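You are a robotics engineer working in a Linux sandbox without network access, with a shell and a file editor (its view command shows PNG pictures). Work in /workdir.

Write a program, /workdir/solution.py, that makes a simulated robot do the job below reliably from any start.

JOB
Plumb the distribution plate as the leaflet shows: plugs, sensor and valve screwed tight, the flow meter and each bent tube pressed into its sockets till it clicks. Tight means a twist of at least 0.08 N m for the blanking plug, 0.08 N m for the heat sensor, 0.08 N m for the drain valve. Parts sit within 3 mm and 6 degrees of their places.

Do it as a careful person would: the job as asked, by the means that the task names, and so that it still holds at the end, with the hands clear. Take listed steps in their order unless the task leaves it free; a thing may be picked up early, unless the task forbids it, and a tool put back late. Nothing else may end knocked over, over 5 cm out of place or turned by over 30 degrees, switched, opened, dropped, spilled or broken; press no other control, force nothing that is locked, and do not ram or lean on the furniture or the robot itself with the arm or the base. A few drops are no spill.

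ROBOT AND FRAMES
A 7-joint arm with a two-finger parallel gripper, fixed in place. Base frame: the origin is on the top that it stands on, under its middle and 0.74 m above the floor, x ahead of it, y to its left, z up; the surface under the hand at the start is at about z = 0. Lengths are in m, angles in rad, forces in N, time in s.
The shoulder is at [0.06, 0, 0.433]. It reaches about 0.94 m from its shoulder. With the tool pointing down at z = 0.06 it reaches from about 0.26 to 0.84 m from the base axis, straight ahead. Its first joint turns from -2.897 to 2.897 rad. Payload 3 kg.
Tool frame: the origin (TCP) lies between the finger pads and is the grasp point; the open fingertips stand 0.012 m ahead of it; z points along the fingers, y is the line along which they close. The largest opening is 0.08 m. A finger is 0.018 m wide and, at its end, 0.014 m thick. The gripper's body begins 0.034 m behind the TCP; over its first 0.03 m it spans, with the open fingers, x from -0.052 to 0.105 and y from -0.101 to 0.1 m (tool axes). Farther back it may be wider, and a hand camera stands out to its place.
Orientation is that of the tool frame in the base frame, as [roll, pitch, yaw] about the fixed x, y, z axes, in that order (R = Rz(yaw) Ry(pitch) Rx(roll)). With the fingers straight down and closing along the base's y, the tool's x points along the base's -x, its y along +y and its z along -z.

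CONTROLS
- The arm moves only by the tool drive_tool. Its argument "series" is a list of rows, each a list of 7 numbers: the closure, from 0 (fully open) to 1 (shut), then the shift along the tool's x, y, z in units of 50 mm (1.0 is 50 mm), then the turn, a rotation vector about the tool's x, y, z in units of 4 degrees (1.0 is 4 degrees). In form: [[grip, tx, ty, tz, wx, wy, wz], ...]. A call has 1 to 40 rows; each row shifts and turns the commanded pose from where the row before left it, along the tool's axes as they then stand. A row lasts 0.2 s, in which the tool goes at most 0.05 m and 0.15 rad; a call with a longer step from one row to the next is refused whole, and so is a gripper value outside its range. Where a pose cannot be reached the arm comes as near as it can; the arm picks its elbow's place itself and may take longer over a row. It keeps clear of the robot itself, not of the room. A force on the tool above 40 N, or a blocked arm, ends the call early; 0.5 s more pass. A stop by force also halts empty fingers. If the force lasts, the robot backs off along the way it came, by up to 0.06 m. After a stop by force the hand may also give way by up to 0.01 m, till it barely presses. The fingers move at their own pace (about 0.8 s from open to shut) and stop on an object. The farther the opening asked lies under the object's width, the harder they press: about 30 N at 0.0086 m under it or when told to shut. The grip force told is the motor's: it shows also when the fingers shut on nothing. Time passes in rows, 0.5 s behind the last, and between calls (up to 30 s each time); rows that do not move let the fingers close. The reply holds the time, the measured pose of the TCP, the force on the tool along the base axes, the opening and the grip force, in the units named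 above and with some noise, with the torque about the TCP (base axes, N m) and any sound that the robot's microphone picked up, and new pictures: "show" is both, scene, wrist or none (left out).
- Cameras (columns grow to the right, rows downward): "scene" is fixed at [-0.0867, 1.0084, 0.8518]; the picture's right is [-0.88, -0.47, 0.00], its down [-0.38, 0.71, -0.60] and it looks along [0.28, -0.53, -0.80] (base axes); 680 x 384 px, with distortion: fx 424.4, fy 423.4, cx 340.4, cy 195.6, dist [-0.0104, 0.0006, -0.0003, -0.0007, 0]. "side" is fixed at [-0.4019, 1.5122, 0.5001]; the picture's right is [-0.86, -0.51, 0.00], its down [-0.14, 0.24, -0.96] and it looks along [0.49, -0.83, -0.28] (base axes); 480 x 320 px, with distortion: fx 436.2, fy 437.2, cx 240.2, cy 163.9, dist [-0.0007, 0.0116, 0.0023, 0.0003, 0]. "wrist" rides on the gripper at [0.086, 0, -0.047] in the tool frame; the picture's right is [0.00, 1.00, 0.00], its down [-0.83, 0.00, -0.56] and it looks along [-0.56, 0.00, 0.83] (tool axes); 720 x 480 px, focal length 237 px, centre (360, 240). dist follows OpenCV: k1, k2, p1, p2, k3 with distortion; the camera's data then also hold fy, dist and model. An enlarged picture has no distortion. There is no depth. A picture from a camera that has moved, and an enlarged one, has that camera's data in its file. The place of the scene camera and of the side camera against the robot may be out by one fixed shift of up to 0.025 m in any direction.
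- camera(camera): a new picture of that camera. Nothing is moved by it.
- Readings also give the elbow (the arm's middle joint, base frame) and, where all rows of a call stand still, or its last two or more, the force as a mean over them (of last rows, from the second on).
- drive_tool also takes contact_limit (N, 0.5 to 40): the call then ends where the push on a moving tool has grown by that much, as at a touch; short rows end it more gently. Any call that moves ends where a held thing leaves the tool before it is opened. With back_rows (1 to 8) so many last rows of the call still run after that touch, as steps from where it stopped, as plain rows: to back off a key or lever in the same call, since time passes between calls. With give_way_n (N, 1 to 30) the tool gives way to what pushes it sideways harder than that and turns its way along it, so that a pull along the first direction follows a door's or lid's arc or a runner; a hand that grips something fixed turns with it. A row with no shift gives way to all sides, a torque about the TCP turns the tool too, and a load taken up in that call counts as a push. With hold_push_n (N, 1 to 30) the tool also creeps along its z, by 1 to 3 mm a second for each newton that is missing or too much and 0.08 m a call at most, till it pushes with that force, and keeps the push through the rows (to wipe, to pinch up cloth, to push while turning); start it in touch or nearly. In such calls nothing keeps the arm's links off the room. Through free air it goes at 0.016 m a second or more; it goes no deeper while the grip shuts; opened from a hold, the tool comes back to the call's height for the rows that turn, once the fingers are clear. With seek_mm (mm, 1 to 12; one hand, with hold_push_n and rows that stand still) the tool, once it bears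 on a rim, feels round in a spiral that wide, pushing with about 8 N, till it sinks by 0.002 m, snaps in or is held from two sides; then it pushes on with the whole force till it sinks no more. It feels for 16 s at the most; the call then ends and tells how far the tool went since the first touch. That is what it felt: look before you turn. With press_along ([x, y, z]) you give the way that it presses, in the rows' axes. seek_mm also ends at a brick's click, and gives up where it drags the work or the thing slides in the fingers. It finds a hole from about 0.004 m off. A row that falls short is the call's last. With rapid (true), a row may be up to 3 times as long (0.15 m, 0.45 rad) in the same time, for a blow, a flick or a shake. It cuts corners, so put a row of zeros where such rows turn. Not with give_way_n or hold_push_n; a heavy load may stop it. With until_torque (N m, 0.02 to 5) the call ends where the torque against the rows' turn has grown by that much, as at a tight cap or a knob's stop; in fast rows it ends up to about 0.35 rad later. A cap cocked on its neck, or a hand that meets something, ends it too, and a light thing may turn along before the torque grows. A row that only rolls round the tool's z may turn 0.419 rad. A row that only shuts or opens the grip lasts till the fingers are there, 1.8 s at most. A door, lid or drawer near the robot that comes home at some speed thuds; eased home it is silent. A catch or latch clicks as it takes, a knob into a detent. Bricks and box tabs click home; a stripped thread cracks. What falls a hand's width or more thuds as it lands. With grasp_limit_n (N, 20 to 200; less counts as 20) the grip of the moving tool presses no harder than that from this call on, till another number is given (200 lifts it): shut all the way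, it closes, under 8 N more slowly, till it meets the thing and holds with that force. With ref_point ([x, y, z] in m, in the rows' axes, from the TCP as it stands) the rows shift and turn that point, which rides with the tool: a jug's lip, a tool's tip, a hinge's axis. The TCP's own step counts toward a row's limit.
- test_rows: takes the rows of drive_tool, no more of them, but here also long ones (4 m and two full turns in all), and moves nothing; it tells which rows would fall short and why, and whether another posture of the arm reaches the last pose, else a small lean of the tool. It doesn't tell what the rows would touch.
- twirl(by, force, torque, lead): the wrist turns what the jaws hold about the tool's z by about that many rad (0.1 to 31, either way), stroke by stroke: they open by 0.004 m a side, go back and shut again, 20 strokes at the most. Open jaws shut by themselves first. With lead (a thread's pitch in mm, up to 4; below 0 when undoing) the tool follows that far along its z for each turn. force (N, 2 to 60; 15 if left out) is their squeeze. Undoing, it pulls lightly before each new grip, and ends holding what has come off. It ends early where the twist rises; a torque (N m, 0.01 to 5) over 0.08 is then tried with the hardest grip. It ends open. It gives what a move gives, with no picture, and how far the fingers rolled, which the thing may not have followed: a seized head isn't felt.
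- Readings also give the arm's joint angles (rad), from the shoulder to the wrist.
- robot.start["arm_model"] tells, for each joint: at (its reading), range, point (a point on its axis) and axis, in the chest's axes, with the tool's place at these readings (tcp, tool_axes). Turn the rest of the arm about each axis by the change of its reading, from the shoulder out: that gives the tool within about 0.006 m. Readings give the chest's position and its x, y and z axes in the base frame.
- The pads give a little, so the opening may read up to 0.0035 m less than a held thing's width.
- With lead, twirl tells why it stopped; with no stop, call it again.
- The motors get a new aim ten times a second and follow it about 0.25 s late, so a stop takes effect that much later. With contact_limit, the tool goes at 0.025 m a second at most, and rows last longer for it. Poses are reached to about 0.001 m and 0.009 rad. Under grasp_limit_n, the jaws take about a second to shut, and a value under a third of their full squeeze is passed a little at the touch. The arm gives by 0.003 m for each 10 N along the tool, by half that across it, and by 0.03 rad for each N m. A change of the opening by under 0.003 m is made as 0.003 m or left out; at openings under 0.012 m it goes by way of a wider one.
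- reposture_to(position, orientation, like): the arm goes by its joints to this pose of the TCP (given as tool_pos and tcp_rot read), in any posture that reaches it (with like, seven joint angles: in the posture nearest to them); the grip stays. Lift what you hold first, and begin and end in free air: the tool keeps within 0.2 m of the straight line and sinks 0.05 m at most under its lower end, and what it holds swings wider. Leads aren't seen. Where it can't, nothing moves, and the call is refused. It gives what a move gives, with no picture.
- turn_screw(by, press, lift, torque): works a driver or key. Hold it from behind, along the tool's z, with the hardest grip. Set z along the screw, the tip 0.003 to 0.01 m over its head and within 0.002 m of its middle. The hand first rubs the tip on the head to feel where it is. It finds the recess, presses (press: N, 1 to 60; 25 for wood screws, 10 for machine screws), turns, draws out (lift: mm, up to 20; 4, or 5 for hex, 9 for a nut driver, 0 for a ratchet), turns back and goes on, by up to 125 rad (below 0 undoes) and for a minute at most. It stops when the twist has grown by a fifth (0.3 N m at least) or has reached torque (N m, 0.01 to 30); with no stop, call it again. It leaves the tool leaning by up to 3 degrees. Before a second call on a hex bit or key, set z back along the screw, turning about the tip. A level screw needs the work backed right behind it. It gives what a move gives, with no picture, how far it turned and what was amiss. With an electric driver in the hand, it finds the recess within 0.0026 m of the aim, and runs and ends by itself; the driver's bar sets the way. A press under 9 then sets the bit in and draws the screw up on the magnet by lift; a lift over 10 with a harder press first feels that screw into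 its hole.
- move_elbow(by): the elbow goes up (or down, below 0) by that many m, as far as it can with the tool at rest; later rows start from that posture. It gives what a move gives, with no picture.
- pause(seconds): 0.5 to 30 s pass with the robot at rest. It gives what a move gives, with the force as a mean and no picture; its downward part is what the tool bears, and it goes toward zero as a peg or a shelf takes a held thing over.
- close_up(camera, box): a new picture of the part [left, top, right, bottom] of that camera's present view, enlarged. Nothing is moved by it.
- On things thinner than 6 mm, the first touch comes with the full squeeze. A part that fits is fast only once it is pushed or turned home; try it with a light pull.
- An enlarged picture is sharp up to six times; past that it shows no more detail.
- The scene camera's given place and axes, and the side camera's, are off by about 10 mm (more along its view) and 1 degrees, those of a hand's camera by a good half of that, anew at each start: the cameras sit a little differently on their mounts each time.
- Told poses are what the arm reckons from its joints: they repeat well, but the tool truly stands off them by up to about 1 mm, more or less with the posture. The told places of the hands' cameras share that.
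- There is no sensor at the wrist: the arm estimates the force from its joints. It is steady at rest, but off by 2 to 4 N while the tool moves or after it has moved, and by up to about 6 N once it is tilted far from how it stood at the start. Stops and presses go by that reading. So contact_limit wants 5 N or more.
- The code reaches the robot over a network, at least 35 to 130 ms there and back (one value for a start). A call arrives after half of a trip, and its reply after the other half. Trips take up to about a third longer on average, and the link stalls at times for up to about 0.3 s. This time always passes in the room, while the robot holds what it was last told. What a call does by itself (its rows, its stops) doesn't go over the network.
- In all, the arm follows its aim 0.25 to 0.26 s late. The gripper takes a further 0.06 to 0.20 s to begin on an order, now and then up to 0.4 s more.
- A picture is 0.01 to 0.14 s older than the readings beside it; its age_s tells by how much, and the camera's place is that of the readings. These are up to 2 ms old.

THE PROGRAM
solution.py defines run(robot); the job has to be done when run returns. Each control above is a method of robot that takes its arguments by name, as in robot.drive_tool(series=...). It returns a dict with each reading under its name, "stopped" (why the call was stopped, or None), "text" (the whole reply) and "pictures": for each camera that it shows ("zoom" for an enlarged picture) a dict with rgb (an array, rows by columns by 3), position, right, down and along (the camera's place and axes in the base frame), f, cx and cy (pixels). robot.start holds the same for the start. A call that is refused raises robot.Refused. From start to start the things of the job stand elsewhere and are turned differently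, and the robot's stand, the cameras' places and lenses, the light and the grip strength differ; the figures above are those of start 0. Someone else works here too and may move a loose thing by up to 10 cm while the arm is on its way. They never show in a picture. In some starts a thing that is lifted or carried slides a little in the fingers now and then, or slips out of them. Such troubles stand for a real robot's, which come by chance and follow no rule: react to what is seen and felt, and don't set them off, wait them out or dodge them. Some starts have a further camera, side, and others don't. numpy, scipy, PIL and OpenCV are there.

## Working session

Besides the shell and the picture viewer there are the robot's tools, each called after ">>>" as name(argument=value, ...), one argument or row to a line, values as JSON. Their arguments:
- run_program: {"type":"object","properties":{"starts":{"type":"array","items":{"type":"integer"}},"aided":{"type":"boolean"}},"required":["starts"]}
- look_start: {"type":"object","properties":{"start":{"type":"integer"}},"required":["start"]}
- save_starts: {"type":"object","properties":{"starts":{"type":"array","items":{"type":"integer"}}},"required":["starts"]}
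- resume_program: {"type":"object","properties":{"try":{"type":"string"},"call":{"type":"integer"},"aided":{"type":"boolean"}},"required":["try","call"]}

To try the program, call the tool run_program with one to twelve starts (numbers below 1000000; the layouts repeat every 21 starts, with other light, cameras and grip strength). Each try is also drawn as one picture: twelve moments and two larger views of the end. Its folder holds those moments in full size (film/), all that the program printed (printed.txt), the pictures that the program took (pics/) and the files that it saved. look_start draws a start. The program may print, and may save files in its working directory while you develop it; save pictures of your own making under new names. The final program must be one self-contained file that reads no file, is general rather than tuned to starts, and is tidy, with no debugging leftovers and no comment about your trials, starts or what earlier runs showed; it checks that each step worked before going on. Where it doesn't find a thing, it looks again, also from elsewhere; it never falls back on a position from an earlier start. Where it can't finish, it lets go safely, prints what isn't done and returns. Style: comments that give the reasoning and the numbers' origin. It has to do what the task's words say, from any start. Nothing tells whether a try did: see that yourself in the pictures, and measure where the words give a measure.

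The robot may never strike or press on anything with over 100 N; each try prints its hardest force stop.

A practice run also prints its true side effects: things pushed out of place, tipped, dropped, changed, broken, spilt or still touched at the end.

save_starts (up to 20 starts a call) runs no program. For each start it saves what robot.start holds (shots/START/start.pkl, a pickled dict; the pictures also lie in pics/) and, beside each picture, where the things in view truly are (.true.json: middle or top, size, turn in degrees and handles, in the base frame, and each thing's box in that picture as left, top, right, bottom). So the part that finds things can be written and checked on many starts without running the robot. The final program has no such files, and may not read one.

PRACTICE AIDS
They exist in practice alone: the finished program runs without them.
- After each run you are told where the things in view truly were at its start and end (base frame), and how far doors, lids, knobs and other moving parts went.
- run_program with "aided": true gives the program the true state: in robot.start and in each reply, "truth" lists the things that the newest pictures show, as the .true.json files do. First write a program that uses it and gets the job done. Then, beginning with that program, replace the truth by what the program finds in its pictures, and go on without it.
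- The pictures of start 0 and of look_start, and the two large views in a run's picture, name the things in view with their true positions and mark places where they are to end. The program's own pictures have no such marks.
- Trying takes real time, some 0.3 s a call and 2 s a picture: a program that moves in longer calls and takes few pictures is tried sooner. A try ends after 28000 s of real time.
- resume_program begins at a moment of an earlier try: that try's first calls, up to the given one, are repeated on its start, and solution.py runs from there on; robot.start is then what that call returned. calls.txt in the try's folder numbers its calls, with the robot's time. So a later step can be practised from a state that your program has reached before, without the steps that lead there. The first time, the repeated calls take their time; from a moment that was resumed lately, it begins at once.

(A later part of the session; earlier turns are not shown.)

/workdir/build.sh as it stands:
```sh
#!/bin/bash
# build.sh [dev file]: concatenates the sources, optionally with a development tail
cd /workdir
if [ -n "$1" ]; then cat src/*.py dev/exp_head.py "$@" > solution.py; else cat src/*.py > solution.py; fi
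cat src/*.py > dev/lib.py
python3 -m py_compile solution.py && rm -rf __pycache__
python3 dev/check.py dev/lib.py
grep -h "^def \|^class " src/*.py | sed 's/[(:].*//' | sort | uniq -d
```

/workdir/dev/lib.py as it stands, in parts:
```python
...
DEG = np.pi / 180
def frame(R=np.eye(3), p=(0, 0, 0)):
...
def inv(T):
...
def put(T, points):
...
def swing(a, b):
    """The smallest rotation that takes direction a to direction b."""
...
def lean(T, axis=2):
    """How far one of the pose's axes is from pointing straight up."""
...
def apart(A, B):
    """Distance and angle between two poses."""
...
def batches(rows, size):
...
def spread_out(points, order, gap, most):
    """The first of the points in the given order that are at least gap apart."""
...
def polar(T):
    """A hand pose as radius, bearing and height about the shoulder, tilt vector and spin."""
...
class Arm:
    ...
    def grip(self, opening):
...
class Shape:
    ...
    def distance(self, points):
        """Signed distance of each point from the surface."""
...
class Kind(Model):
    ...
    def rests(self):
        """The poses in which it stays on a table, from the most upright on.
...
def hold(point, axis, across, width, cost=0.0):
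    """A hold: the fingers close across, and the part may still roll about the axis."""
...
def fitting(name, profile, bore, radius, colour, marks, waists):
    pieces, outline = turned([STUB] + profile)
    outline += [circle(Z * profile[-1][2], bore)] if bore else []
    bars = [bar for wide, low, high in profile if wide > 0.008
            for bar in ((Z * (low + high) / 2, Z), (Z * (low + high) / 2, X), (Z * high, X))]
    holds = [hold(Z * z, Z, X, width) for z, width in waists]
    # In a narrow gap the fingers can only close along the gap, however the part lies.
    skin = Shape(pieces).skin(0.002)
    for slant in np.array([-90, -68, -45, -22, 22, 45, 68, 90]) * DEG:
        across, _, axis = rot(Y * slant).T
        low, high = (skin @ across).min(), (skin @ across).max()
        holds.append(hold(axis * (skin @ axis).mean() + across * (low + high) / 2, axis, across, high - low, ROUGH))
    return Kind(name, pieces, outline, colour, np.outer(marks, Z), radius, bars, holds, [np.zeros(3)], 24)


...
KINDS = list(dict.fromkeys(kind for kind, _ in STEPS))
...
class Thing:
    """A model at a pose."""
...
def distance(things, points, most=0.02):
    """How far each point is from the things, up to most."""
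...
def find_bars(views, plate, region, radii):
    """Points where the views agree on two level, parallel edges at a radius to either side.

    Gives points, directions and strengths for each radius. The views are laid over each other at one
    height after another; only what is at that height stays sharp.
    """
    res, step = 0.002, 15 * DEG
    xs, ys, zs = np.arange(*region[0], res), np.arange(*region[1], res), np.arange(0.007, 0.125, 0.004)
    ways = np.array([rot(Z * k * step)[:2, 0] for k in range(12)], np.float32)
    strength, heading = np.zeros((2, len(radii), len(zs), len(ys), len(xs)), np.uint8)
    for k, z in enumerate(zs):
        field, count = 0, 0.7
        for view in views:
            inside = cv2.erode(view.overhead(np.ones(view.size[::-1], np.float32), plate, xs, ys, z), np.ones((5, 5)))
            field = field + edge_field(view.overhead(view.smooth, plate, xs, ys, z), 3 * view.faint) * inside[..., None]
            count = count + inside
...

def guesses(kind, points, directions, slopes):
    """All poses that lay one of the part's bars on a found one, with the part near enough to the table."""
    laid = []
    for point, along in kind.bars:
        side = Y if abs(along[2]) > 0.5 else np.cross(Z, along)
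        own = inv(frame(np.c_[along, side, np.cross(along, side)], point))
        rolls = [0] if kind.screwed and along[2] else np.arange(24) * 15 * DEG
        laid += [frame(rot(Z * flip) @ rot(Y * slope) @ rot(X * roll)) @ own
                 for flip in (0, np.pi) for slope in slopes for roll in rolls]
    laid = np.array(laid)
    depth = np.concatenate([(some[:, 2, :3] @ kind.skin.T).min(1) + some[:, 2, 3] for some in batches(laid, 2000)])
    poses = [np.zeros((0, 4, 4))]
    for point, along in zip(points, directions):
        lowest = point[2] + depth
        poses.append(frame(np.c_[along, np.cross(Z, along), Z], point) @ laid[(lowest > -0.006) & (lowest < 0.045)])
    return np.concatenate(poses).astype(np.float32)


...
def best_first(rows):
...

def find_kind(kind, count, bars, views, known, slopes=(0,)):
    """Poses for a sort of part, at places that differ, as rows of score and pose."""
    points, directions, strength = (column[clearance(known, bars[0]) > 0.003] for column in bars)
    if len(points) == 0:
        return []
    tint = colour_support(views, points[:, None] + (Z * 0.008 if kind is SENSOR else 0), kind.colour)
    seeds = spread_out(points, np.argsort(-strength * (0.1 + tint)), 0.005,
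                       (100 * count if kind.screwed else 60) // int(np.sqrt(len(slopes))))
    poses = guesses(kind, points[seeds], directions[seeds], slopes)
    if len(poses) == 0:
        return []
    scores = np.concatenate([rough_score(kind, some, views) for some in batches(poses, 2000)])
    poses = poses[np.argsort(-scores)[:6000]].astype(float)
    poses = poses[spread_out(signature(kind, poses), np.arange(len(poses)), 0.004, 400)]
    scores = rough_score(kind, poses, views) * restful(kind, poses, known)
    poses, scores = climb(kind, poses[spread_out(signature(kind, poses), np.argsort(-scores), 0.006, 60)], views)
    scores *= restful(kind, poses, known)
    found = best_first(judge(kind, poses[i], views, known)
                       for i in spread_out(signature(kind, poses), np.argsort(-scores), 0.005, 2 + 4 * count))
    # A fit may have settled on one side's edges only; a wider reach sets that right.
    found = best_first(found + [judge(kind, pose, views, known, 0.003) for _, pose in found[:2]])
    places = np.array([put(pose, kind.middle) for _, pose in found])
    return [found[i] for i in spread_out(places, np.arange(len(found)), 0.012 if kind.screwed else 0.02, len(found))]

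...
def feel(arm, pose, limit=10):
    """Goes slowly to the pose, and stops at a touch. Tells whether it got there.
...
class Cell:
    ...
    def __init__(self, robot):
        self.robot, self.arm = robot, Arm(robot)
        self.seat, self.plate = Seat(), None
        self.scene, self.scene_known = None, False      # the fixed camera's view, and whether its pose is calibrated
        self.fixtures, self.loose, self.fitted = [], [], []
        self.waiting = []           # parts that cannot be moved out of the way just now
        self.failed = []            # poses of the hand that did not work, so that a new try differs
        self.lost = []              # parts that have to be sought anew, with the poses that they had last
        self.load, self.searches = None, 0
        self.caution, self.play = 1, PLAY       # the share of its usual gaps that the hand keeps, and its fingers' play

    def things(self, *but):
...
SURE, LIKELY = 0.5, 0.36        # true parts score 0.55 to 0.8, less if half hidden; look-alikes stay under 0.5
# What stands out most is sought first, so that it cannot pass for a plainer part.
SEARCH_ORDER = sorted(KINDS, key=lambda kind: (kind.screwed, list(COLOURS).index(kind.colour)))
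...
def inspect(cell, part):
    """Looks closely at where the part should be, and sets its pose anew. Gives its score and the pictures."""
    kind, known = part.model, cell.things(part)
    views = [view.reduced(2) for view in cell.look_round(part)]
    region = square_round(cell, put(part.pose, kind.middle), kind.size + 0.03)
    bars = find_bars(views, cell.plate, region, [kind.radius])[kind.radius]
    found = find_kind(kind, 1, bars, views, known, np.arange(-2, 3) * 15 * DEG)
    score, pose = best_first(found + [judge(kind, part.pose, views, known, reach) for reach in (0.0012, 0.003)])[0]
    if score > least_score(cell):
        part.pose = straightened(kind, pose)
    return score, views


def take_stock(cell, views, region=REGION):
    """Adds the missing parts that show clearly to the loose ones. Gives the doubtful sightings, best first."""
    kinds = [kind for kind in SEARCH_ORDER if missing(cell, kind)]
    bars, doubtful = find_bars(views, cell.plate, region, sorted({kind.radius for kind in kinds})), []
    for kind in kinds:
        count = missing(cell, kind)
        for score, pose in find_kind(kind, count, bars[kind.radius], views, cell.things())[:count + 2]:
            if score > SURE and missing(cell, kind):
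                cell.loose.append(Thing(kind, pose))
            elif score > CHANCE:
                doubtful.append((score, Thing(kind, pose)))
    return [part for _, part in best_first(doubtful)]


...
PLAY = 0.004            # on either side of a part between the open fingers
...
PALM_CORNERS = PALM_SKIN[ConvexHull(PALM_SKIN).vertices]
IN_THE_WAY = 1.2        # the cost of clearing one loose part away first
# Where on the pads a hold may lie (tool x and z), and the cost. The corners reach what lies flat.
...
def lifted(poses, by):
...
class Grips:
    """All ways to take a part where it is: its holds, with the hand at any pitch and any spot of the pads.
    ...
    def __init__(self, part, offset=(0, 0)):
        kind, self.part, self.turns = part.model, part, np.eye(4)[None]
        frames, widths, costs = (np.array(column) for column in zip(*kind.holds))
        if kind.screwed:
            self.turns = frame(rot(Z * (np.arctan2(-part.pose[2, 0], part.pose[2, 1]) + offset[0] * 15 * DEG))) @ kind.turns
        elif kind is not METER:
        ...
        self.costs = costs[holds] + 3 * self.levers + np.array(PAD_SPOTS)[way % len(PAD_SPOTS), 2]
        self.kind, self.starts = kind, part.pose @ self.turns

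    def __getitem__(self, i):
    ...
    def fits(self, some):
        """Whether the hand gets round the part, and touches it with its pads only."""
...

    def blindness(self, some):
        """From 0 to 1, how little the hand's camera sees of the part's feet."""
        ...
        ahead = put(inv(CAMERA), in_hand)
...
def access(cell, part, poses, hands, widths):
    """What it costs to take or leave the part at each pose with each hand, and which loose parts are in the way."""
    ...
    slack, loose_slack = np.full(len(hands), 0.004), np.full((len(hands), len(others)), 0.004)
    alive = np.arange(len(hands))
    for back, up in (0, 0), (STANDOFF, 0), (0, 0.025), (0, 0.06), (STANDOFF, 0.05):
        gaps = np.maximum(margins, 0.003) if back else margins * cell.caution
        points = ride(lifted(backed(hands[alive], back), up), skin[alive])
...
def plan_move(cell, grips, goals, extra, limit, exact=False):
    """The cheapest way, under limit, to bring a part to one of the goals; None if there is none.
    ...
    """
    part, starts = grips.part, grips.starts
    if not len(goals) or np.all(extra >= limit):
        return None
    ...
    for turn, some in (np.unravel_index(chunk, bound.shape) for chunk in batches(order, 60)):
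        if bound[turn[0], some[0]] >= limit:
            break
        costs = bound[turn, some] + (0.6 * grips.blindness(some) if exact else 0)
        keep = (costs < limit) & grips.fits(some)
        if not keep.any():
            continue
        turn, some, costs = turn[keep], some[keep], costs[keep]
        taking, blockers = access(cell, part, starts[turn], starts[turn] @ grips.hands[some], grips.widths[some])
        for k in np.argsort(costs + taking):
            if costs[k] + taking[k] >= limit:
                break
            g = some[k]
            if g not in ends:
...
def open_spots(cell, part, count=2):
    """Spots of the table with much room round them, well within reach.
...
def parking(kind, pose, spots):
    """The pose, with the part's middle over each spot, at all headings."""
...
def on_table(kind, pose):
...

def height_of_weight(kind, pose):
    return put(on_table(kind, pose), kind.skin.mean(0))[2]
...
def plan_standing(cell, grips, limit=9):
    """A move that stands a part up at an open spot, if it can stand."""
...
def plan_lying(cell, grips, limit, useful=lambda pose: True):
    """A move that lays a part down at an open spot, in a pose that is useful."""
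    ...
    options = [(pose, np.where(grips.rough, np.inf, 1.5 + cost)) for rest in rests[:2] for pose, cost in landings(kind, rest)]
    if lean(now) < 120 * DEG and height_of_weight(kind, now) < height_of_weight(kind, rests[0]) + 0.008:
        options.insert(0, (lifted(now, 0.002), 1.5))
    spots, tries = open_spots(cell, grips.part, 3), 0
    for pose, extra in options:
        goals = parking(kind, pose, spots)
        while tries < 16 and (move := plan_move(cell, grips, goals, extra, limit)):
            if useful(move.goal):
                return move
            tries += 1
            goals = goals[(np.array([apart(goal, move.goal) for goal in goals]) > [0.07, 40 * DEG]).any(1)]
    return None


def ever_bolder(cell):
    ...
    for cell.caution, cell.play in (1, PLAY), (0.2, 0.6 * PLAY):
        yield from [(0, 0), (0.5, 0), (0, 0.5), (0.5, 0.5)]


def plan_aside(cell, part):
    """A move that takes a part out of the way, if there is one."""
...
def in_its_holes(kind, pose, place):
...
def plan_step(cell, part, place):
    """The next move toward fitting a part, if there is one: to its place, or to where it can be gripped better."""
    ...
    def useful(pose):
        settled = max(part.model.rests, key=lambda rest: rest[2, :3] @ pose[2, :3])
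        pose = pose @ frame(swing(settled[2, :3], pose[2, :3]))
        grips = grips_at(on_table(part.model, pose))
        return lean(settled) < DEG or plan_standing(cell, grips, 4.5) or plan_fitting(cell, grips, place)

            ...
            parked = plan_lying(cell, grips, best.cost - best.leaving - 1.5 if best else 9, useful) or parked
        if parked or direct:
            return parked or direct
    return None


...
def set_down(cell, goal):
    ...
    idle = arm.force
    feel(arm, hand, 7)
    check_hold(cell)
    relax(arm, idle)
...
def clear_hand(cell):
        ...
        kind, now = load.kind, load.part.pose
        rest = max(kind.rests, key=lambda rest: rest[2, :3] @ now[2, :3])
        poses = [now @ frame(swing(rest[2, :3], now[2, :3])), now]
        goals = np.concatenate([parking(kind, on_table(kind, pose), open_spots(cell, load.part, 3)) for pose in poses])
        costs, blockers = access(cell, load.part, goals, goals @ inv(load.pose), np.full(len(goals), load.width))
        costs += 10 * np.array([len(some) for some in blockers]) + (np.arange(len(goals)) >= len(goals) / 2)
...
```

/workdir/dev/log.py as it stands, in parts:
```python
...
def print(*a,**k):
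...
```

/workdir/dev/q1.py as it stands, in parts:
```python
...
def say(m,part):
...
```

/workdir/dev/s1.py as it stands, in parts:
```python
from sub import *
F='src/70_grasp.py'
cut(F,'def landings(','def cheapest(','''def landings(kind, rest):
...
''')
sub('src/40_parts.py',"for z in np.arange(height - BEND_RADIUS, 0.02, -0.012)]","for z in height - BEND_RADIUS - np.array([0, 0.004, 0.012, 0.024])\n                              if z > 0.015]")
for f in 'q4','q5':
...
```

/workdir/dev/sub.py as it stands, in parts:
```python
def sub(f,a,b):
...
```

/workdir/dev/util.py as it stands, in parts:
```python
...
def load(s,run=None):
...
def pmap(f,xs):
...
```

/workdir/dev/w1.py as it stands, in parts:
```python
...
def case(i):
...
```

View /workdir/pics/m.png

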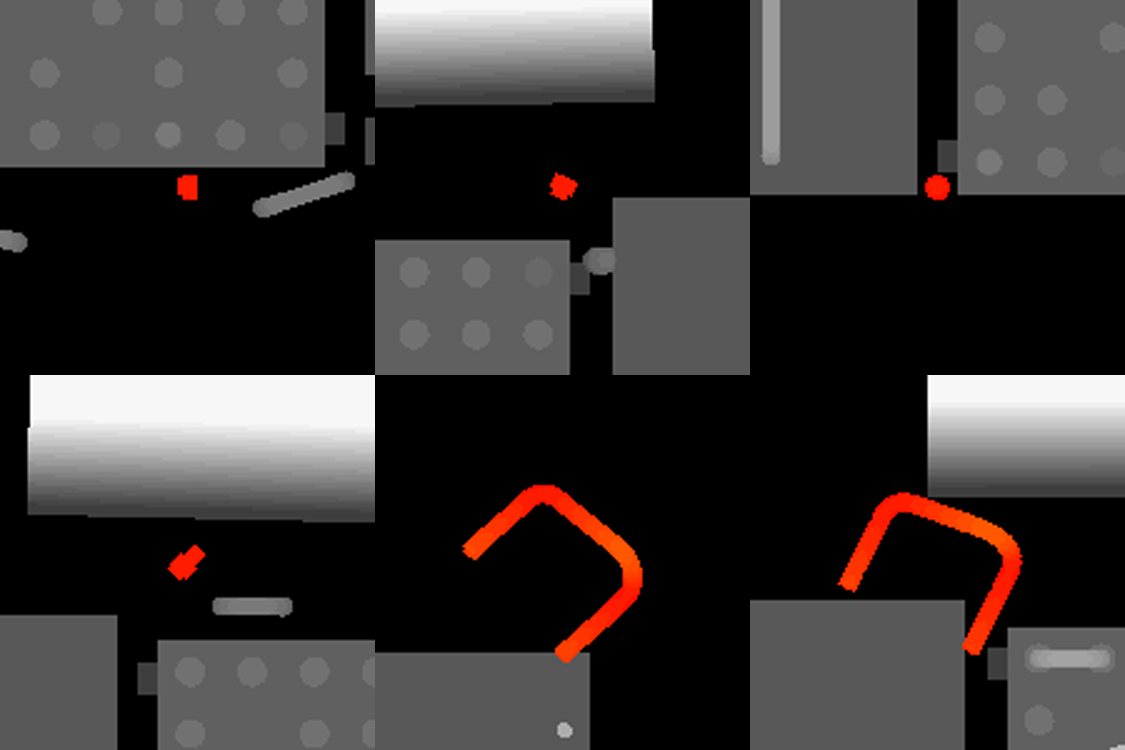

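```bash
cd /workdir/dev; cat > w2.py <<'EOF'
from w1 import *
import lib
for k in KINDS[0],KINDS[2],KINDS[-1]: print(k.name,[(round(lean(r)/DEG),r[2,:3].round(2).tolist(),round(height_of_weight(k,r)*1e3,1)) for r in k.rests])
def one(i):
    c,p,pl=case(i);o=[];t=time.time()
    for c.caution,c.play in (1,PLAY),(.2,.6*PLAY):
        g=Grips(p);n=np.isfinite(g.tilts)
        turn,some=np.nonzero(n);sel=np.random.default_rng(0).permutation(len(turn))[:3000];turn,some=turn[sel],some[sel]
        f=np.concatenate([g.fits(b) for b in batches(some,200)]);turn,some=turn[f],some[f]
        cost=np.concatenate([access(c,p,g.starts[a],g.starts[a]@g.hands[b],g.widths[b])[0] for a,b in zip(batches(turn,100),batches(some,100))])
        ok=np.isfinite(cost)
        o.append('  caution %.1f: grips %d, fit %d/%d, access %d (rough %d) min cost %.2f tilt range %s  %ds'%(c.caution,n.sum(),f.sum(),len(f),ok.sum(),g.rough[some[ok]].sum(),cost.min(),np.round(np.percentile(g.tilts[turn[ok],some[ok]],[0,100])/DEG) if ok.any() else '',time.time()-t))
    c.caution,c.play=1,PLAY;g=Grips(p)
    m=plan_lying(c,g,9);o.append('  lying %s spots %s %ds'%(m and (round(m.cost,2),lean(m.goal)/DEG,put(inv(c.plate),m.goal[:3,3]),m.grip.rough),put(inv(c.plate),open_spots(c,p,3))[:,:2].round(2).tolist(),time.time()-t))
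    return '%d\n'%i+'\n'.join(o)
for r in pmap(one,range(6)): print(r,flush=True)
EOF
timeout 400 python3 w2.py
```

```text
blanking plug [(0, [0.0, -0.0, 1.0], np.float64(8.0)), (56, [0.0, -0.83, 0.55], np.float64(9.4)), (90, [0.0, -1.0, 0.0], np.float64(9.1)), (180, [-0.0, -0.0, -1.0], np.float64(7.7))]
heat sensor [(0, [0.0, -0.0, 1.0], np.float64(12.3)), (90, [0.0, -1.0, 0.0], np.float64(8.5)), (180, [-0.0, -0.0, -1.0], np.float64(15.7))]
orange tube [(65, [0.0, -0.9, 0.43], np.float64(23.6)), (81, [-0.3, -0.94, 0.15], np.float64(24.2)), (90, [0.0, 1.0, 0.0], np.float64(18.4)), (113, [-0.41, -0.82, -0.39], np.float64(29.0)), (114, [0.01, 0.92, -0.4], np.float64(19.6)), (132, [0.02, 0.74, -0.67], np.float64(21.4)), (144, [-0.26, -0.52, -0.81], np.float64(30.5)), (151, [0.03, 0.49, -0.87], np.float64(22.8))]
0
  caution 1.0: grips 2452, fit 2452/2452, access 816 (rough 816) min cost 0.09 tilt range [ 0. 50.]  7s
  caution 0.2: grips 2452, fit 2452/2452, access 1094 (rough 1094) min cost 0.01 tilt range [ 0. 50.]  15s
  lying (np.float64(3.06), np.float64(90.2180768788491), array([ 0.01, -0.23,  0.01]), np.True_) spots [[0.02, -0.23], [-0.04, -0.29], [-0.14, -0.29]] 17s
1
  caution 1.0: grips 2452, fit 2452/2452, access 620 (rough 544) min cost 0.00 tilt range [ 1. 35.]  6s
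  caution 0.2: grips 2452, fit 2452/2452, access 955 (rough 874) min cost 0.00 tilt range [ 1. 39.]  14s
  lying (np.float64(1.61), np.float64(90.72832090748226), array([-0.12, -0.22,  0.01]), np.False_) spots [[-0.12, -0.21], [-0.06, -0.29], [-0.2, -0.23]] 15s
2
  caution 1.0: grips 410, fit 410/410, access 0 (rough 0) min cost inf tilt range   0s
  caution 0.2: grips 410, fit 410/410, access 4 (rough 0) min cost 0.34 tilt range [10. 11.]  1s
  lying None spots [[-0.16, -0.21], [-0.08, -0.23], [-0.14, -0.29]] 1s
3
  caution 1.0: grips 2460, fit 2415/2460, access 82 (rough 82) min cost 0.02 tilt range [ 1. 30.]  2s
  caution 0.2: grips 2460, fit 2415/2460, access 128 (rough 119) min cost 0.01 tilt range [ 1. 35.]  6s
  lying (np.float64(2.67), np.float64(90.61048880461138), array([-0.09, -0.24,  0.01]), np.True_) spots [[-0.08, -0.23], [-0.12, -0.31], [-0.02, -0.31]] 7s
4
  caution 1.0: grips 10643, fit 2184/3000, access 1483 (rough 0) min cost 0.00 tilt range [ 1. 61.]  13s
  caution 0.2: grips 10643, fit 2184/3000, access 1512 (rough 0) min cost 0.00 tilt range [ 1. 61.]  26s
  lying (np.float64(1.57), np.float64(109.39546584185504), array([-0.12, -0.28,  0.03]), np.False_) spots [[-0.08, -0.25], [-0.22, -0.25], [-0.32, -0.25]] 27s
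5
  caution 1.0: grips 10534, fit 2176/3000, access 78 (rough 0) min cost 0.00 tilt range [ 1. 35.]  7s
  caution 0.2: grips 10534, fit 2176/3000, access 111 (rough 0) min cost 0.00 tilt range [ 1. 38.]  15s
  lying (np.float64(1.78), np.float64(105.25052337360547), array([-0.2 , -0.29,  0.03]), np.False_) spots [[-0.18, -0.25], [-0.08, -0.25], [0.02, -0.25]] 17s
```

```bash
cd /workdir/dev; cat > w3.py <<'EOF'
from w1 import *
import lib
def one(i):
    c,p,pl=case(i);o=[];t=time.time();g=Grips(p)
    def grips_at(pose):
        grips = Grips(Thing(p.model, pose));grips.part = p;return grips
    def useful(pose):
        settled = max(p.model.rests, key=lambda rest: rest[2, :3] @ pose[2, :3])
        pose = pose @ frame(swing(settled[2, :3], pose[2, :3]))
        grips = grips_at(on_table(p.model, pose));t=time.time();m=plan_standing(c,grips,9)
        o.append('  %s polar %s lean %d/%d z %.1f standing %s %.1fs'%(put(inv(c.plate),pose[:3,3]),polar(pose)[:2],lean(pose)/DEG,lean(grips.starts[0])/DEG,put(grips.starts[0],p.model.middle)[2]*1e3,m and (round(m.cost,2),round(lean(m.goal)/DEG)),time.time()-t))
        return len(o)>5
    plan_lying(c,g,9,useful)
    return '%d\n'%i+'\n'.join(o)
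for r in pmap(one,[0,1,3]): print(r,flush=True)
EOF
timeout 400 python3 w3.py
```

```text
0
  [ 0.01 -0.23  0.01] polar [0.44 1.63] lean 180/180 z 7.9 standing None 0.0s
  [ 0.02 -0.24  0.01] polar [0.44 1.64] lean 180/180 z 7.9 standing None 0.0s
  [ 0.03 -0.23  0.01] polar [0.43 1.62] lean 180/180 z 7.9 standing None 0.0s
  [ 0.02 -0.23  0.01] polar [0.44 1.61] lean 180/180 z 7.9 standing None 0.0s
  [-0.05 -0.29  0.01] polar [0.51 1.74] lean 180/180 z 7.9 standing None 0.0s
  [-0.04 -0.3   0.01] polar [0.51 1.75] lean 180/180 z 7.9 standing None 0.0s
1
  [-0.12 -0.22  0.01] polar [0.48 0.88] lean 180/180 z 7.9 standing None 0.0s
  [-0.11 -0.22  0.01] polar [0.48 0.87] lean 180/180 z 7.9 standing None 0.0s
  [-0.11 -0.21  0.01] polar [0.48 0.86] lean 180/180 z 7.9 standing None 0.0s
  [-0.12 -0.21  0.01] polar [0.48 0.85] lean 180/180 z 7.9 standing None 0.0s
  [-0.13 -0.21  0.01] polar [0.49 0.86] lean 180/180 z 7.9 standing None 0.0s
  [-0.06 -0.3   0.01] polar [0.44 1.08] lean 180/180 z 7.9 standing None 0.0s
3
  [-0.09 -0.24  0.01] polar [0.45 0.82] lean 179/179 z 14.0 standing None 0.0s
  [-0.08 -0.25  0.01] polar [0.44 0.83] lean 179/179 z 14.0 standing None 0.0s
  [-0.07 -0.24  0.01] polar [0.43 0.81] lean 179/179 z 14.0 standing None 0.0s
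  [-0.07 -0.22  0.01] polar [0.43 0.77] lean 179/179 z 14.0 standing None 0.0s
  [-0.08 -0.22  0.01] polar [0.45 0.77] lean 179/179 z 14.0 standing None 0.0s
  [-0.12 -0.33  0.01] polar [0.5  0.99] lean 179/179 z 14.0 standing None 0.0s
```

```bash
cd /workdir; awk '/DROP red/{f=1} f{print} /GAVEUP/{if(f)exit}' runs/038_start21/log.txt | grep -v "hover\|wrist out\|truth\|stock" | awk '{$1="";print}' | cut -c1-165 | head -42; echo; grep -h "plan.*lean[0-9] \|plan.*lean1[0-9] " -A8 runs/03[48]_*/log.txt | grep "plan.*lean[0-9]\+ \|inspect" | awk '/plan/{p=$4" "$6" "$0; next} p{split(p,a," "); match(p,/lean[0-9]+/); l=substr(p,RSTART,RLENGTH); match($0,/lean [0-9]+/); if (a[1]==$4 && length(l)<7 && l !~ /lean[5-9][0-9]/) print a[1],a[2],l,"->",substr($0,RSTART,RLENGTH); p=""}' | sort | uniq -c | awk '{printf "%s; ",$0}' | tr -s ' '
```

```text
 882 EXC call 644 dropped | advance set_down carry_to _drop
 882 search red [-0.02 0.44 0.03]
 916 inspect meter 0.56 [452.1 231.07 13.45] lean 90 err [-0.9 0.1 -0.5] tilt 89.7/90
 916 plan meter 1.90 t5/5 hold [ 0. 0. 30.] lean89 False
 934 took call 680 w 71.7 short [ 0.54 0. -0.25]
 944 inhand 0.43 #0 [0. 0.47] [ 0. 32.] shift [-0. 0.1 0.4] rot [-0.3 -0.7 -0. ] err [ 0. -0.2 -0.9] tilt 88.7/90
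 954 set down, call 694
 963 inspect meter 0.63 [-16.45 715.89 13.77] lean 89 err [ 0.5 -0.1 -0.2] tilt 88.6/90
 963 plan meter 1.87 t28/60 hold [ 0. 0. 30.] False
 973 EXC call 708 the flow meter has been moved | advance take last_look
 982 inspect meter 0.25 [-16.45 715.89 13.77] lean 89 err [-53.5 -81.1 -0.2] tilt 88.6/90
 982 EXC call 716 the flow meter is not where it was | advance first_move locate
 982 search meter [-0.04 0.71 0.01]
 1012 inspect meter 0.61 [ 37.09 796.82 13.04] lean 88 err [ 0.1 -0.2 -1. ] tilt 87.8/90
 1012 plan meter 1.96 t14/14 hold [ 0. 0. 30.] lean87 False
 1031 took call 742 w 23.7 short [-0.14 0. 0.65]
 1038 inhand 0.55 #0 [0.71 0.52] [13. 19.] shift [-0.2 -0.2 0.5] rot [ 1.4 -0.3 -0. ] err [ 0.8 -0.3 -1. ] tilt 86.4/88
 1048 set down, call 756
 1057 inspect meter 0.65 [-16.44 716.5 12.89] lean 89 err [ 0.6 0.5 -1.1] tilt 89.3/90
 1057 plan meter 2.62 t29/60 hold [ 0. 0. 30.] False
 1074 took call 774 w 71.5 short [-0.08 0. 0.06]
 1078 REFUSED 777 reposture_to it found no way there; nothing moved
 1085 inhand 0.71 #0 [0.76 0.76] [19. 22.] shift [ 0.7 0.1 -3.2] rot [ 4.3 -0.7 -0.1] err [ 0.9 -0. -3.6] tilt 4.5/1
 1095 set down, call 789
 1105 inspect meter 0.76 [-14.25 718.08 20.66] lean 3 err [ 1.8 -0.9 -0.3] tilt 3.0/0
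 1105 plan meter 0.11 t3/0 hold [ 0. 0. 30.] True
 1119 took call 807 w 27.7 short [-0.43 0. 0.46]
 1127 inhand 0.46 #0 [0.42 0.56] [16. 23.] shift [-0.3 0.2 0.6] rot [-0.5 -2. 0.1] err [-0.1 -0.6 -0.2] tilt 2.1/2
 1130 inhand 0.44 #0 [0.37 0.54] [16. 23.] shift [-0.4 0.3 0.6] rot [-0.2 -2.1 0.2] err [-0.4 -1.1 0.1] tilt 0.5/0
 1151 bear 12 True [0.7 2.2 0.8] z 4.2
 1164 bear 28 True [-3.4 -3.4 22. ] z -0.5
 1172 SEAT meter [0.1 0.1] err [-0.2 -0.2 -0.3] tilt 0.0/0 call 856
 1185 inspect blue 0.75 [443.69 555.24 23.53] lean 0 err [-0.3 -0.8 -1.6] tilt 0.0/0
 1185 plan blue 0.43 t14/15 hold [-0. 0. 40.] True
 1201 took call 875 w 12.5 short [-0.21 0. -0.42]
 1207 DROP blue hop [414.2 535.6 133.4] plate [-80.85 144.19 133.85]
 1212 EXC call 883 dropped | advance lower_in carry_to carry_to travel cross_over hop _drop
 1212 search blue [0.41 0.54 0.09]
 1242 inspect blue 0.87 [441.36 586.15 6.57] lean 91 err [-0.8 0.2 -0.4] tilt 90.6/90
 1242 plan blue 2.08 t0/0 hold [-50. 0. 19.] lean90 False
 1258 took call 917 w 13.0 short [-0.84 0. -0.79]
 1272 inhand 0.65 #0 [0.7 0.74] [ 1. 23.] shift [-0.1 0.1 -1.1] rot [-0.4 0.9 0. ] err [0.9 0.7 0. ] tilt 89.9/90

 1 blue t25/59 lean5 -> lean 90; 1 blue t26/58 lean6 -> lean 90; 1 blue t28/54 lean5 -> lean 91; 1 blue t29/53 lean6 -> lean 0; 1 blue t29/54 lean5 -> lean 0; 1 blue t29/59 lean5 -> lean 0; 1 meter t18/64 lean5 -> lean 0; 1 plug t14/53 lean6 -> lean 0; 1 plug t21/46 lean18 -> lean 0; 1 plug t26/47 lean12 -> lean 0; 1 plug t49/27 lean17 -> lean 0; 1 plug t50/28 lean11 -> lean 89; 1 red t25/58 lean6 -> lean 90; 2 red t25/58 lean6 -> lean 91; 1 red t25/59 lean5 -> lean 0; 1 red t25/59 lean5 -> lean 90; 1 red t26/58 lean6 -> lean 90; 1 red t26/59 lean5 -> lean 91; 1 red t28/54 lean5 -> lean 0; 1 red t29/54 lean5 -> lean 90; 1 red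 t30/53 lean6 -> lean 0; 1 sensor t50/28 lean11 -> lean 0; 1 valve t48/34 lean5 -> lean 0; 1 valve t50/34 lean5 -> lean 0; 1 valve t51/34 lean5 -> lean 0; 1 white t25/58 lean6 -> lean 0; 1 white t50/33 lean6 -> lean 4; 
```

```bash
cd /workdir; grep -h "plan \(red\|blue\|white\).*lean[0-9] " -A12 runs/03[58]_*/log.txt | grep -v "wrist out\|hover\|REFUSED" | awk '/plan .*lean[0-9] /{printf "\n%s %s %s %s %s %s %s", $4,$6,$8,$9,$10,$11,""; f=1; next} f&&/inhand/{sub(/.*shift/,"sh");printf " %s",$0} f&&/STOP/{printf " STOP %s %s %s", $(NF-2),$(NF-1),$NF} f&&/inspect/{match($0,/lean [0-9]+/); printf " => %s",substr($0,RSTART,RLENGTH); f=0}' | tr -s ' ' | cut -c1-190; ls runs/038_start21/o14[34]*
```

```text
white t29/54 [-35. 0. 23.] lean5 sh [ 4.5 -0.1 0.6] rot [-4. -2.9 0.1] err [-0.3 -0.8 -2.4] tilt 8.9/11 => lean 0
blue t25/58 [-50. 0. 23.] lean6 sh [ 3.1 -0. 0.5] rot [ 0.7 1.5 -0.2] err [ 0.6 -1. -4.4] tilt 4.4/8 => lean 0
red t25/59 [-25. 0. 23.] lean5 sh [ 0.9 -0. 0.1] rot [-1.4 1.1 0. ] err [ 1.7 -0.2 -4.7] tilt 5.0/7 => lean 90
red t26/59 [25. 0. 23.] lean5 sh [-0.8 -0. 0.4] rot [0.3 1. 0. ] err [-0.7 -0.2 -4.5] tilt 5.0/8 => lean 91
red t25/58 [-25. 0. 23.] lean6 sh [ 0.5 -0. -0.1] rot [ 0.3 0.9 -0. ] err [ 0.4 -0.3 -4.5] tilt 5.0/7 => lean 91
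red t26/58 [-25. 0. 23.] lean6 sh [ 1.2 -0. -0.2] rot [ 0.4 1.1 -0. ] err [-0.4 -0.5 -3.9] tilt 5.0/7 => lean 90
red t25/58 [-25. 0. 23.] lean6 sh [ 0.9 -0. 0.7] rot [ 1.5 1.4 -0. ] err [ 0.1 -0.7 -4. ] tilt 4.6/8 => lean 91
red t26/58 [-25. 0. 23.] lean6 sh [ 0.7 -0. 0.2] rot [ 0.6 1.2 -0. ] err [ 0.2 -1.4 -4.3] tilt 4.9/8 => lean 0
white t25/58 [35. 0. 23.] lean6 sh [-3.7 0. -0.1] rot [ 0.6 -0.4 -0. ] err [-0.6 -1.5 -4.8] tilt 6.5/8 => lean 0
red t29/54 [25. 0. 23.] lean5 sh [-4.7 2.5 -2. ] rot [ -2.7 7.2 -10. ] err [-2.8 2.4 -5.9] tilt 10.1/9 STOP [0.8, -1.7, 2.4] STOP [1.2, -1.3, 1.3] => lean 90
red t25/59 [-25. 0. 23.] lean5 sh [ 3.1 -0.6 0.1] rot [ 0. -0.3 2.4] err [-0.5 -2.7 -1.9] tilt 6.4/8 => lean 0
blue t29/59 [50. 0. 23.] lean5 sh [-0.5 -2.8 0.4] rot [0.2 3.7 5.6] err [-1.8 1.5 -1.7] tilt 7.2/6 => lean 0
red t25/58 [-25. 0. 23.] lean6 sh [-0.1 -0.1 1.6] rot [0.5 2.2 0. ] err [-1.9 -0.6 -4.6] tilt 3.5/8 => lean 90
red t30/53 [-25. 0. 23.] lean6 sh [ 0.2 -0. 0.8] rot [-0.4 -0.4 0. ] err [-1.7 0.8 -4.2] tilt 6.5/9 => lean 0
blue t28/54 [50. 0. 23.] lean5 sh [-4.8 3. -1.8] rot [-0.5 2.5 -9.9] err [ -3.7 0.9 -12.1] tilt 10.6/9 STOP [2.7, -0.3, 0.2] STOP [4.6, -0.7, 0.0] => lean 91
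blue t26/58 [50. 0. 23.] lean6 sh [-6.4 0.9 0.1] rot [1.6 6.6 5.5] err [-1.5 0.2 -6.2] tilt 5.6/6 => lean 90
blue t29/53 [50. 0. 23.] lean6 sh [-1.6 -0. -0.8] rot [-0.2 1.4 -0. ] err [-0.1 -1. -7.4] tilt 4.7/9 => lean 0
white t50/33 [35. 0. 19.] lean6 sh [-1.3 0.3 0.7] rot [-0.3 -1.6 0.3] err [-0.7 -0.8 -4. ] tilt 4.4/6 => lean 4
red t28/54 [-25. 0. 23.] lean5 sh [ 4.7 -1. 1.4] rot [-0.6 3. -9.4] err [ 0. -2.3 -4.9] tilt 10.1/9 STOP [4.3, -0.1, -1.3] STOP [4.5, 0.0, -1.6] => lean 0
blue t25/58 [50. 0. 23.] lean6 sh [-9.1 -1.1 -0.6] rot [ 1.4 5.4 10.4] err [-2.3 -1.3 -7. ] tilt 10.6/8 STOP [-0.3, -0.7, 1.4] STOP [0.3, -0.4, 1.1] => lean 90
blue t25/59 [-50. 0. 23.] lean5 sh [ 1.5 -0. 0.7] rot [-1. 3.3 0. ] err [-1.3 -0.9 -5.8] tilt 3.1/8 => lean 90
blue t29/54 [50. 0. 23.] lean5 sh [-3. -0.5 -0.5] rot [-0.6 3.9 4.3] err [-1. 0.1 -1.2] tilt 4.6/8 STOP [0.3, 0.4, -1.2] => lean 0
runs/038_start21/o1431_hover.jpg
runs/038_start21/o1446_hand0.jpg
runs/038_start21/o1446_hand1.jpg
```

```bash
cd /workdir/dev; mkdir -p keep/src_038; cp ../src/*.py keep/src_038/; cat > /tmp/ed.py <<'EOF'
from sub import *
G='src/70_grasp.py'
sub(G,'''IN_THE_WAY = 1.2 ''','''PATIENCE = 12000        # poses of the hand that are checked in one round of planning, which bounds its time
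IN_THE_WAY = 1.2 ''')
sub(G,'''        self.kind, self.starts = kind, part.pose @ self.turns
''','''        self.kind, self.starts, self.checked = kind, part.pose @ self.turns, {}
''')
sub(G,'''    def blindness(self, some):''','''    def taking(self, cell, turns, some):
        """The costs and blockers of taking the part with these grips; each is worked out only once."""
        keys = list(zip(turns, some))
        if new := [key for key in keys if key not in self.checked]:
            self.checked.update(dict.fromkeys(new, (np.inf, set())))
            turns, some = np.array(new)[self.fits(np.array(new)[:, 1])].T
            if len(some):
                starts = self.starts[turns]
                results = access(cell, self.part, starts, starts @ self.hands[some], self.widths[some])
                self.checked.update(zip(zip(turns, some), zip(*results)))
        return [self.checked[key][0] for key in keys], [self.checked[key][1] for key in keys]

    def blindness(self, some):''')
sub(G,'''    alive = np.arange(len(hands))
    for back, up''','''    alive = np.arange(len(hands))
    cell.patience -= len(hands)
    for back, up''')
sub(G,'''        if bound[turn[0], some[0]] >= limit:
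            break
        costs = bound[turn, some] + (0.6 * grips.blindness(some) if exact else 0)
        keep = (costs < limit) & grips.fits(some)
        if not keep.any():
            continue
        turn, some, costs = turn[keep], some[keep], costs[keep]
        taking, blockers = access(cell, part, starts[turn], starts[turn] @ grips.hands[some], grips.widths[some])
        for k in np.argsort(costs + taking):
            if costs[k] + taking[k] >= limit:
                break
''','''        if bound[turn[0], some[0]] >= limit or cell.patience < 0:
            break
        costs = bound[turn, some] + (0.6 * grips.blindness(some) if exact else 0)
        turn, some, costs = (column[costs < limit] for column in (turn, some, costs))
        taking, blockers = grips.taking(cell, turn, some)
        for k in np.argsort(costs + taking):
            if costs[k] + taking[k] >= limit:
                break
''')
sub(G,'''    part, starts = grips.part, grips.starts
    if not len(goals)''','''    part = grips.part
    if not len(goals)''')
sub(G,'''def height_of_weight(kind, pose):''','''def come_to_rest(kind, pose):
    """How a part will lie on the table if it is let go there in about this pose."""
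    ups = np.concatenate(kind.rests[:, 2, :3] @ kind.turns[:, :3, :3])
    return on_table(kind, pose @ frame(swing(ups[np.argmax(ups @ pose[2, :3])], pose[2, :3])))


def height_of_weight(kind, pose):''')
sub(G,'''    if lean(now) < 120 * DEG and height_of_weight(kind, now) < height_of_weight(kind, rests[0]) + 0.008:
        options.insert(0, (lifted(now, 0.002), 1.5))
    spots, tries = open_spots(cell, grips.part, 3), 0
    for pose, extra in options:
        goals = parking(kind, pose, spots)
        while tries < 16 and (move := plan_move(cell, grips, goals, extra, limit)):
            if useful(move.goal):
                return move
            tries += 1
            goals = goals[(np.array([apart(goal, move.goal) for goal in goals]) > [0.07, 40 * DEG]).any(1)]
    return None
''','''    if height_of_weight(kind, now) < height_of_weight(kind, come_to_rest(kind, now)) + 0.008:
        options.insert(0, (lifted(now, 0.002), 1.5))
    spots = open_spots(cell, grips.part, 3)
    for pose, extra in options:
        goals = parking(kind, pose, spots)
        for _ in range(12):
            if not (move := plan_move(cell, grips, goals, extra, limit)):
                break
            if useful(move.goal):
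                return move
            goals = goals[(np.array([apart(goal, move.goal) for goal in goals]) > [0.07, 40 * DEG]).any(1)]
    return None
''')
sub(G,'''        yield from [(0, 0), (0.5, 0), (0, 0.5), (0.5, 0.5)]
''','''        for offset in (0, 0), (0.5, 0), (0, 0.5), (0.5, 0.5):
            cell.patience = PATIENCE
            yield offset
''')
sub(G,'''        settled = max(part.model.rests, key=lambda rest: rest[2, :3] @ pose[2, :3])
        pose = pose @ frame(swing(settled[2, :3], pose[2, :3]))
        grips = grips_at(on_table(part.model, pose))
        return lean(settled) < DEG or plan_standing''','''        pose = come_to_rest(part.model, pose)
        grips = grips_at(pose)
        return lean(pose) < DEG or plan_standing''')
sub(G,'''        if parked or direct:
            return parked or direct
    return None
''','''        if parked or direct:
            return parked or direct
    return plan_aside(cell, part)       # in the open there may be more ways
''')
sub('src/60_sight.py','''        self.load, self.searches = None, 0
''','''        self.load, self.searches, self.patience = None, 0, 0
''')
sub('src/40_parts.py','''    holds = [hold(Z * z, Z, X, width) for z, width in waists]
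''','''    holds = [hold(Z * z, Z, X, width) for z, width in waists]
    holds.append(hold(Z * 0.006, Z, X, 2 * profile[0][0], 0.5))     # for a part that stands on its head
''')
W='src/80_work.py'
sub(W,'''        rest = max(kind.rests, key=lambda rest: rest[2, :3] @ now[2, :3])
        poses = [now @ frame(swing(rest[2, :3], now[2, :3])), now]
        goals = np.concatenate([parking(kind, on_table(kind, pose), open_spots(cell, load.part, 3)) for pose in poses])
''','''        poses = come_to_rest(kind, now), on_table(kind, now)
        goals = np.concatenate([parking(kind, pose, open_spots(cell, load.part, 3)) for pose in poses])
''')
sub(W,'''    feel(arm, hand, 7)
    check_hold''','''    feel(arm, lifted(hand, -0.003), 7)      # a part that leans topples if it falls even a little
    check_hold''')
F='src/50_find.py'
sub(F,'''def guesses(kind, points, directions, slopes):
    """All poses that lay one of the part's bars on a found one, with the part near enough to the table."""''',
'''def guesses(kind, points, directions, slopes, known):
    """All poses that lay one of the part's bars on a found one, with the part low enough to lie on something."""''')
sub(F,'''        lowest = point[2] + depth
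        poses.append(frame(np.c_[along, np.cross(Z, along), Z], point) @ laid[(lowest > -0.006) & (lowest < 0.045)])
''','''        lowest, piled = point[2] + depth, distance(known, point[None], 0.06)[0] < 0.06 and len(slopes) > 1
        low_enough = (lowest > -0.006) & (lowest < (0.125 if piled else 0.045))
        poses.append(frame(np.c_[along, np.cross(Z, along), Z], point) @ laid[low_enough])
''')
sub(F,'directions[seeds], slopes)','directions[seeds], slopes, known)')
sub(F,'np.arange(0.007, 0.125, 0.004)','np.arange(0.007, 0.133, 0.004)')
S='src/65_stock.py'
sub(S,'''# What stands out most''','''SLOPES = np.arange(-2, 3) * 15 * DEG        # of a part that has fallen onto other things
# What stands out most''')
sub(S,'known, np.arange(-2, 3) * 15 * DEG)','known, SLOPES)')
sub(S,'''        for score, pose in find_kind(kind, count, bars[kind.radius], views, cell.things())[:count + 2]:
''','''        found = find_kind(kind, count, bars[kind.radius], views, cell.things())
        if len(kinds) <= 2 and not (found and found[0][0] > 0.65):      # a few parts are worth a slower search
            found = best_first(found + find_kind(kind, count, bars[kind.radius], views, cell.things(), SLOPES))
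        for score, pose in found[:count + 2]:
''')
EOF
PYTHONPATH=. python3 /tmp/ed.py; cd ..; ./build.sh; cd dev; cat > w4.py <<'EOF'
from w1 import *
import lib
from q1 import say,settle
def one(i):
    c,p,pl=case(i);o=[]
    for n in range(5):
        t=time.time();m=plan_step(c,p,pl);o.append('%s (%ds, %d, %.1f)'%(say(m,p),time.time()-t,PATIENCE-c.patience,c.caution))
        if not m or in_its_holes(p.model,m.goal,pl): break
        if m.blockers:
            for b in m.blockers: c.loose.remove(b)
        p.pose=come_to_rest(p.model,m.goal)
    return '%d '%i+' | '.join(o)
for r in pmap(one,range(6)): print(r,flush=True)
EOF
timeout 500 python3 w4.py; cat k4.py
```

```text
25 lines over 120 
0 3.06 t6/9 lean90 rough (3s, 728, 1.0) | 3.37 t19/51 lean18 (1s, 41, 1.0) | 0.26 t0/0 (0s, 84, 1.0)
1 1.61 t0/0 lean90 (1s, 170, 1.0) | 2.80 t44/27 lean17 (0s, 55, 1.0) | 0.31 t0/0 (0s, 84, 1.0)
2 4.53 t25/47 lean108 (21s, 908, 0.2) | 3.05 t25/46 lean18 (0s, 34, 1.0) | 0.39 t0/0 (0s, 144, 1.0)
3 2.67 t0/0 lean90 rough (0s, 251, 1.0) | 2.45 t45/33 lean11 (0s, 52, 1.0) | 0.11 t0/0 (0s, 60, 1.0)
4 1.65 t5/13 lean90 (9s, 1219, 1.0) | 1.96 t41/48 (4s, 748, 1.0)
5 1.89 t9/15 lean90 (13s, 2768, 1.0) | 2.20 t38/52 (6s, 1080, 1.0)
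# offline travel with an ideal arm: plans the whole job and checks that every pose can be travelled to
from q1 import *
import lib
lib.locate=lambda c,p:None
def nm(k): return k.name.split()[k.screwed or k is METER]
class Ideal:
    def __init__(s,a): s.joints,s.pose,s.posture,s.width=a.joints,a.pose,a.posture,.08;s.log=[];s.top=0;s.hops=0
    def reaches(s,p): return True
    def follow(s,ps,*a,**k):
        for T in ps:
            q,r=s.joints.solve([T],s.posture);s.pose,s.posture=T,q[0];s.top=max(s.top,T[2,3])
            if r[0]<0: s.log.append('ROW'+str(polar(T))+str(q[0])+'%.2f'%r[0])
        return True
    def reposture(s,T,q): s.pose,s.posture=T,q;s.top=max(s.top,T[2,3]);s.hops+=1;return True
def one(s):
    c=world(s);c.arm=a=Ideal(c.arm);o=[];t0=time.time();n=0;tt=0;nt=0;tops=[]
    co=lib.cross_over;cnt=[0]
    def f(*x): cnt[0]+=1;return co(*x)
    lib.cross_over=f
    def tr(tag,*x,**k):
        nonlocal tt,nt
        t=time.time();a.top=0;cnt[0]=0
        try: travel(a,*x,**k)
        except Trouble: a.log.append('NOWAY '+tag+str(polar(x[0])));a.pose=x[0];a.posture=postures_for(a,[],[[x[0]]])[0][0]
        tt+=time.time()-t;nt+=1
        if cnt[0]>1: a.log.append('mid '+tag)
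        if abs(a.posture[4])>1.6: a.log.append('sw '+tag)
    for kind,place in STEPS:
        if not any(p.model is kind for p in c.loose): o.append('NO '+kind.name);continue
        t=time.time();part=min([p for p in c.loose if p.model is kind],key=lambda p:lean(p.pose));P=c.plate@place;l=[]
        for it in range(7):
            m=first_move(c,part,lambda *a:plan_step(*a,P))
            if not m: l.append('FAIL');break
            p=m.part;last=p is part and in_its_holes(kind,m.goal,P)
            h=p.pose@m.turn@m.grip.hand;a.width=m.grip.width+2*c.play
            hs=c.vantages(put(p.pose,p.model.middle),.2+p.model.size/2)[0]
            if len(hs): tr('look',hs[np.random.randint(len(hs))],c.things())
            else: a.log.append('NOVIEW')
            tr('take',backed(h),c.things(),then=errand(h));a.follow([h,lifted(h,.03)]);a.width=m.grip.width
            e=m.goal@m.grip.hand
            tr('put',lifted(e,mouth(kind)+.022 if last else .025),c.things(p),put(inv(m.grip.hand),p.model.skin[::3]),errand(e,bool(last and kind.screwed)))
            tops.append(a.top);a.follow([e]+[e@frame(rot(Z*STROKE)),e]*bool(last and kind.screwed)+[backed(e)])
            l.append(('BOLD ' if c.caution<1 else '')+('' if p is part else nm(p.model)+':')+say(m,p)+(str(a.log) if a.log else ''));a.log=[];p.pose=m.goal if last else settle(p.model,m.goal);n+=1
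            if last: break
        if len(l)>1 or l==['FAIL'] or m.cost>1 or '[' in l[0]: o.append(nm(kind)+' '+' > '.join(l)+(' %ds'%(time.time()-t) if time.time()-t>25 else ''))
        c.loose.remove(part);c.fitted.append(Thing(kind,P))
    lib.cross_over=co
    return '%d %ds n%d tr%.1fs top %.2f/%.2f | '%(s,time.time()-t0,n,tt/nt,np.median(tops),max(tops))+' | '.join(o)
for r in pmap(one,list(map(int,sys.argv[1:])) or STARTS): print(r.replace("'",""),flush=True)
```

```bash
cd /workdir/dev; cat > /tmp/ed.py <<'EOF'
from sub import *
F='src/50_find.py'
sub(F,'''def guesses(kind, points, directions, slopes, known):
    """All poses that lay one of the part's bars on a found one, with the part low enough to lie on something."""
    laid = []
''','''def guesses(kind, points, directions, piled):
    """All poses that lay one of the part's bars on a found one.

    The part is on the table, a rack or the plate; if it may be piled on others, it can be higher and slope.
    """
    slopes, highest = (np.arange(-2, 3) * 15 * DEG, 0.125) if piled else ([0], 0.045)
    laid = []
''')
sub(F,'''        lowest, piled = point[2] + depth, distance(known, point[None], 0.06)[0] < 0.06 and len(slopes) > 1
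        low_enough = (lowest > -0.006) & (lowest < (0.125 if piled else 0.045))
''','''        low_enough = (point[2] + depth > -0.006) & (point[2] + depth < highest)
''')
sub(F,'directions[seeds], slopes, known)','directions[seeds], piled)')
sub(F,'known, slopes=(0,)):','known, piled=False):')
sub(F,'''    seeds = spread_out(points, np.argsort(-strength * (0.1 + tint)), 0.005,
                       (100 * count if kind.screwed else 60) // int(np.sqrt(len(slopes))))
''','''    most = (100 * count if kind.screwed else 60) // (2 if piled else 1)
    seeds = spread_out(points, np.argsort(-strength * (0.1 + tint)), 0.005, most)
''')
S='src/65_stock.py'
sub(S,'''SLOPES = np.arange(-2, 3) * 15 * DEG        # of a part that has fallen onto other things
''','')
sub(S,'views, known, SLOPES)','views, known, piled=True)')
sub(S,'cell.things(), SLOPES))','cell.things(), piled=True))')
EOF
PYTHONPATH=. python3 /tmp/ed.py; cd ..; ./build.sh; cd dev; python3 - <<'EOF'
s=open('k4.py').read()
s=s.replace("            if not m: l.append('FAIL');break\n","            if not m: l.append('FAIL');break\n            if PATIENCE-c.patience>4000: l.append('EFFORT%d'%(PATIENCE-c.patience))\n")
open('k4.py','w').write(s)
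EOF
(timeout 1500 python3 k4.py > /tmp/k4.out 2>&1 &) ; python3 check.py lib.py v | cut -c1-175
```

```text
25 lines over 120 
25 lines over 120 [248, 321, 894, 966, 998, 1003, 1005, 1010, 1011, 1079, 1101, 1105, 1121, 1122, 1277, 1544, 1741, 1794, 1832, 1871, 1882, 1885, 1949, 1950, 2070]
```

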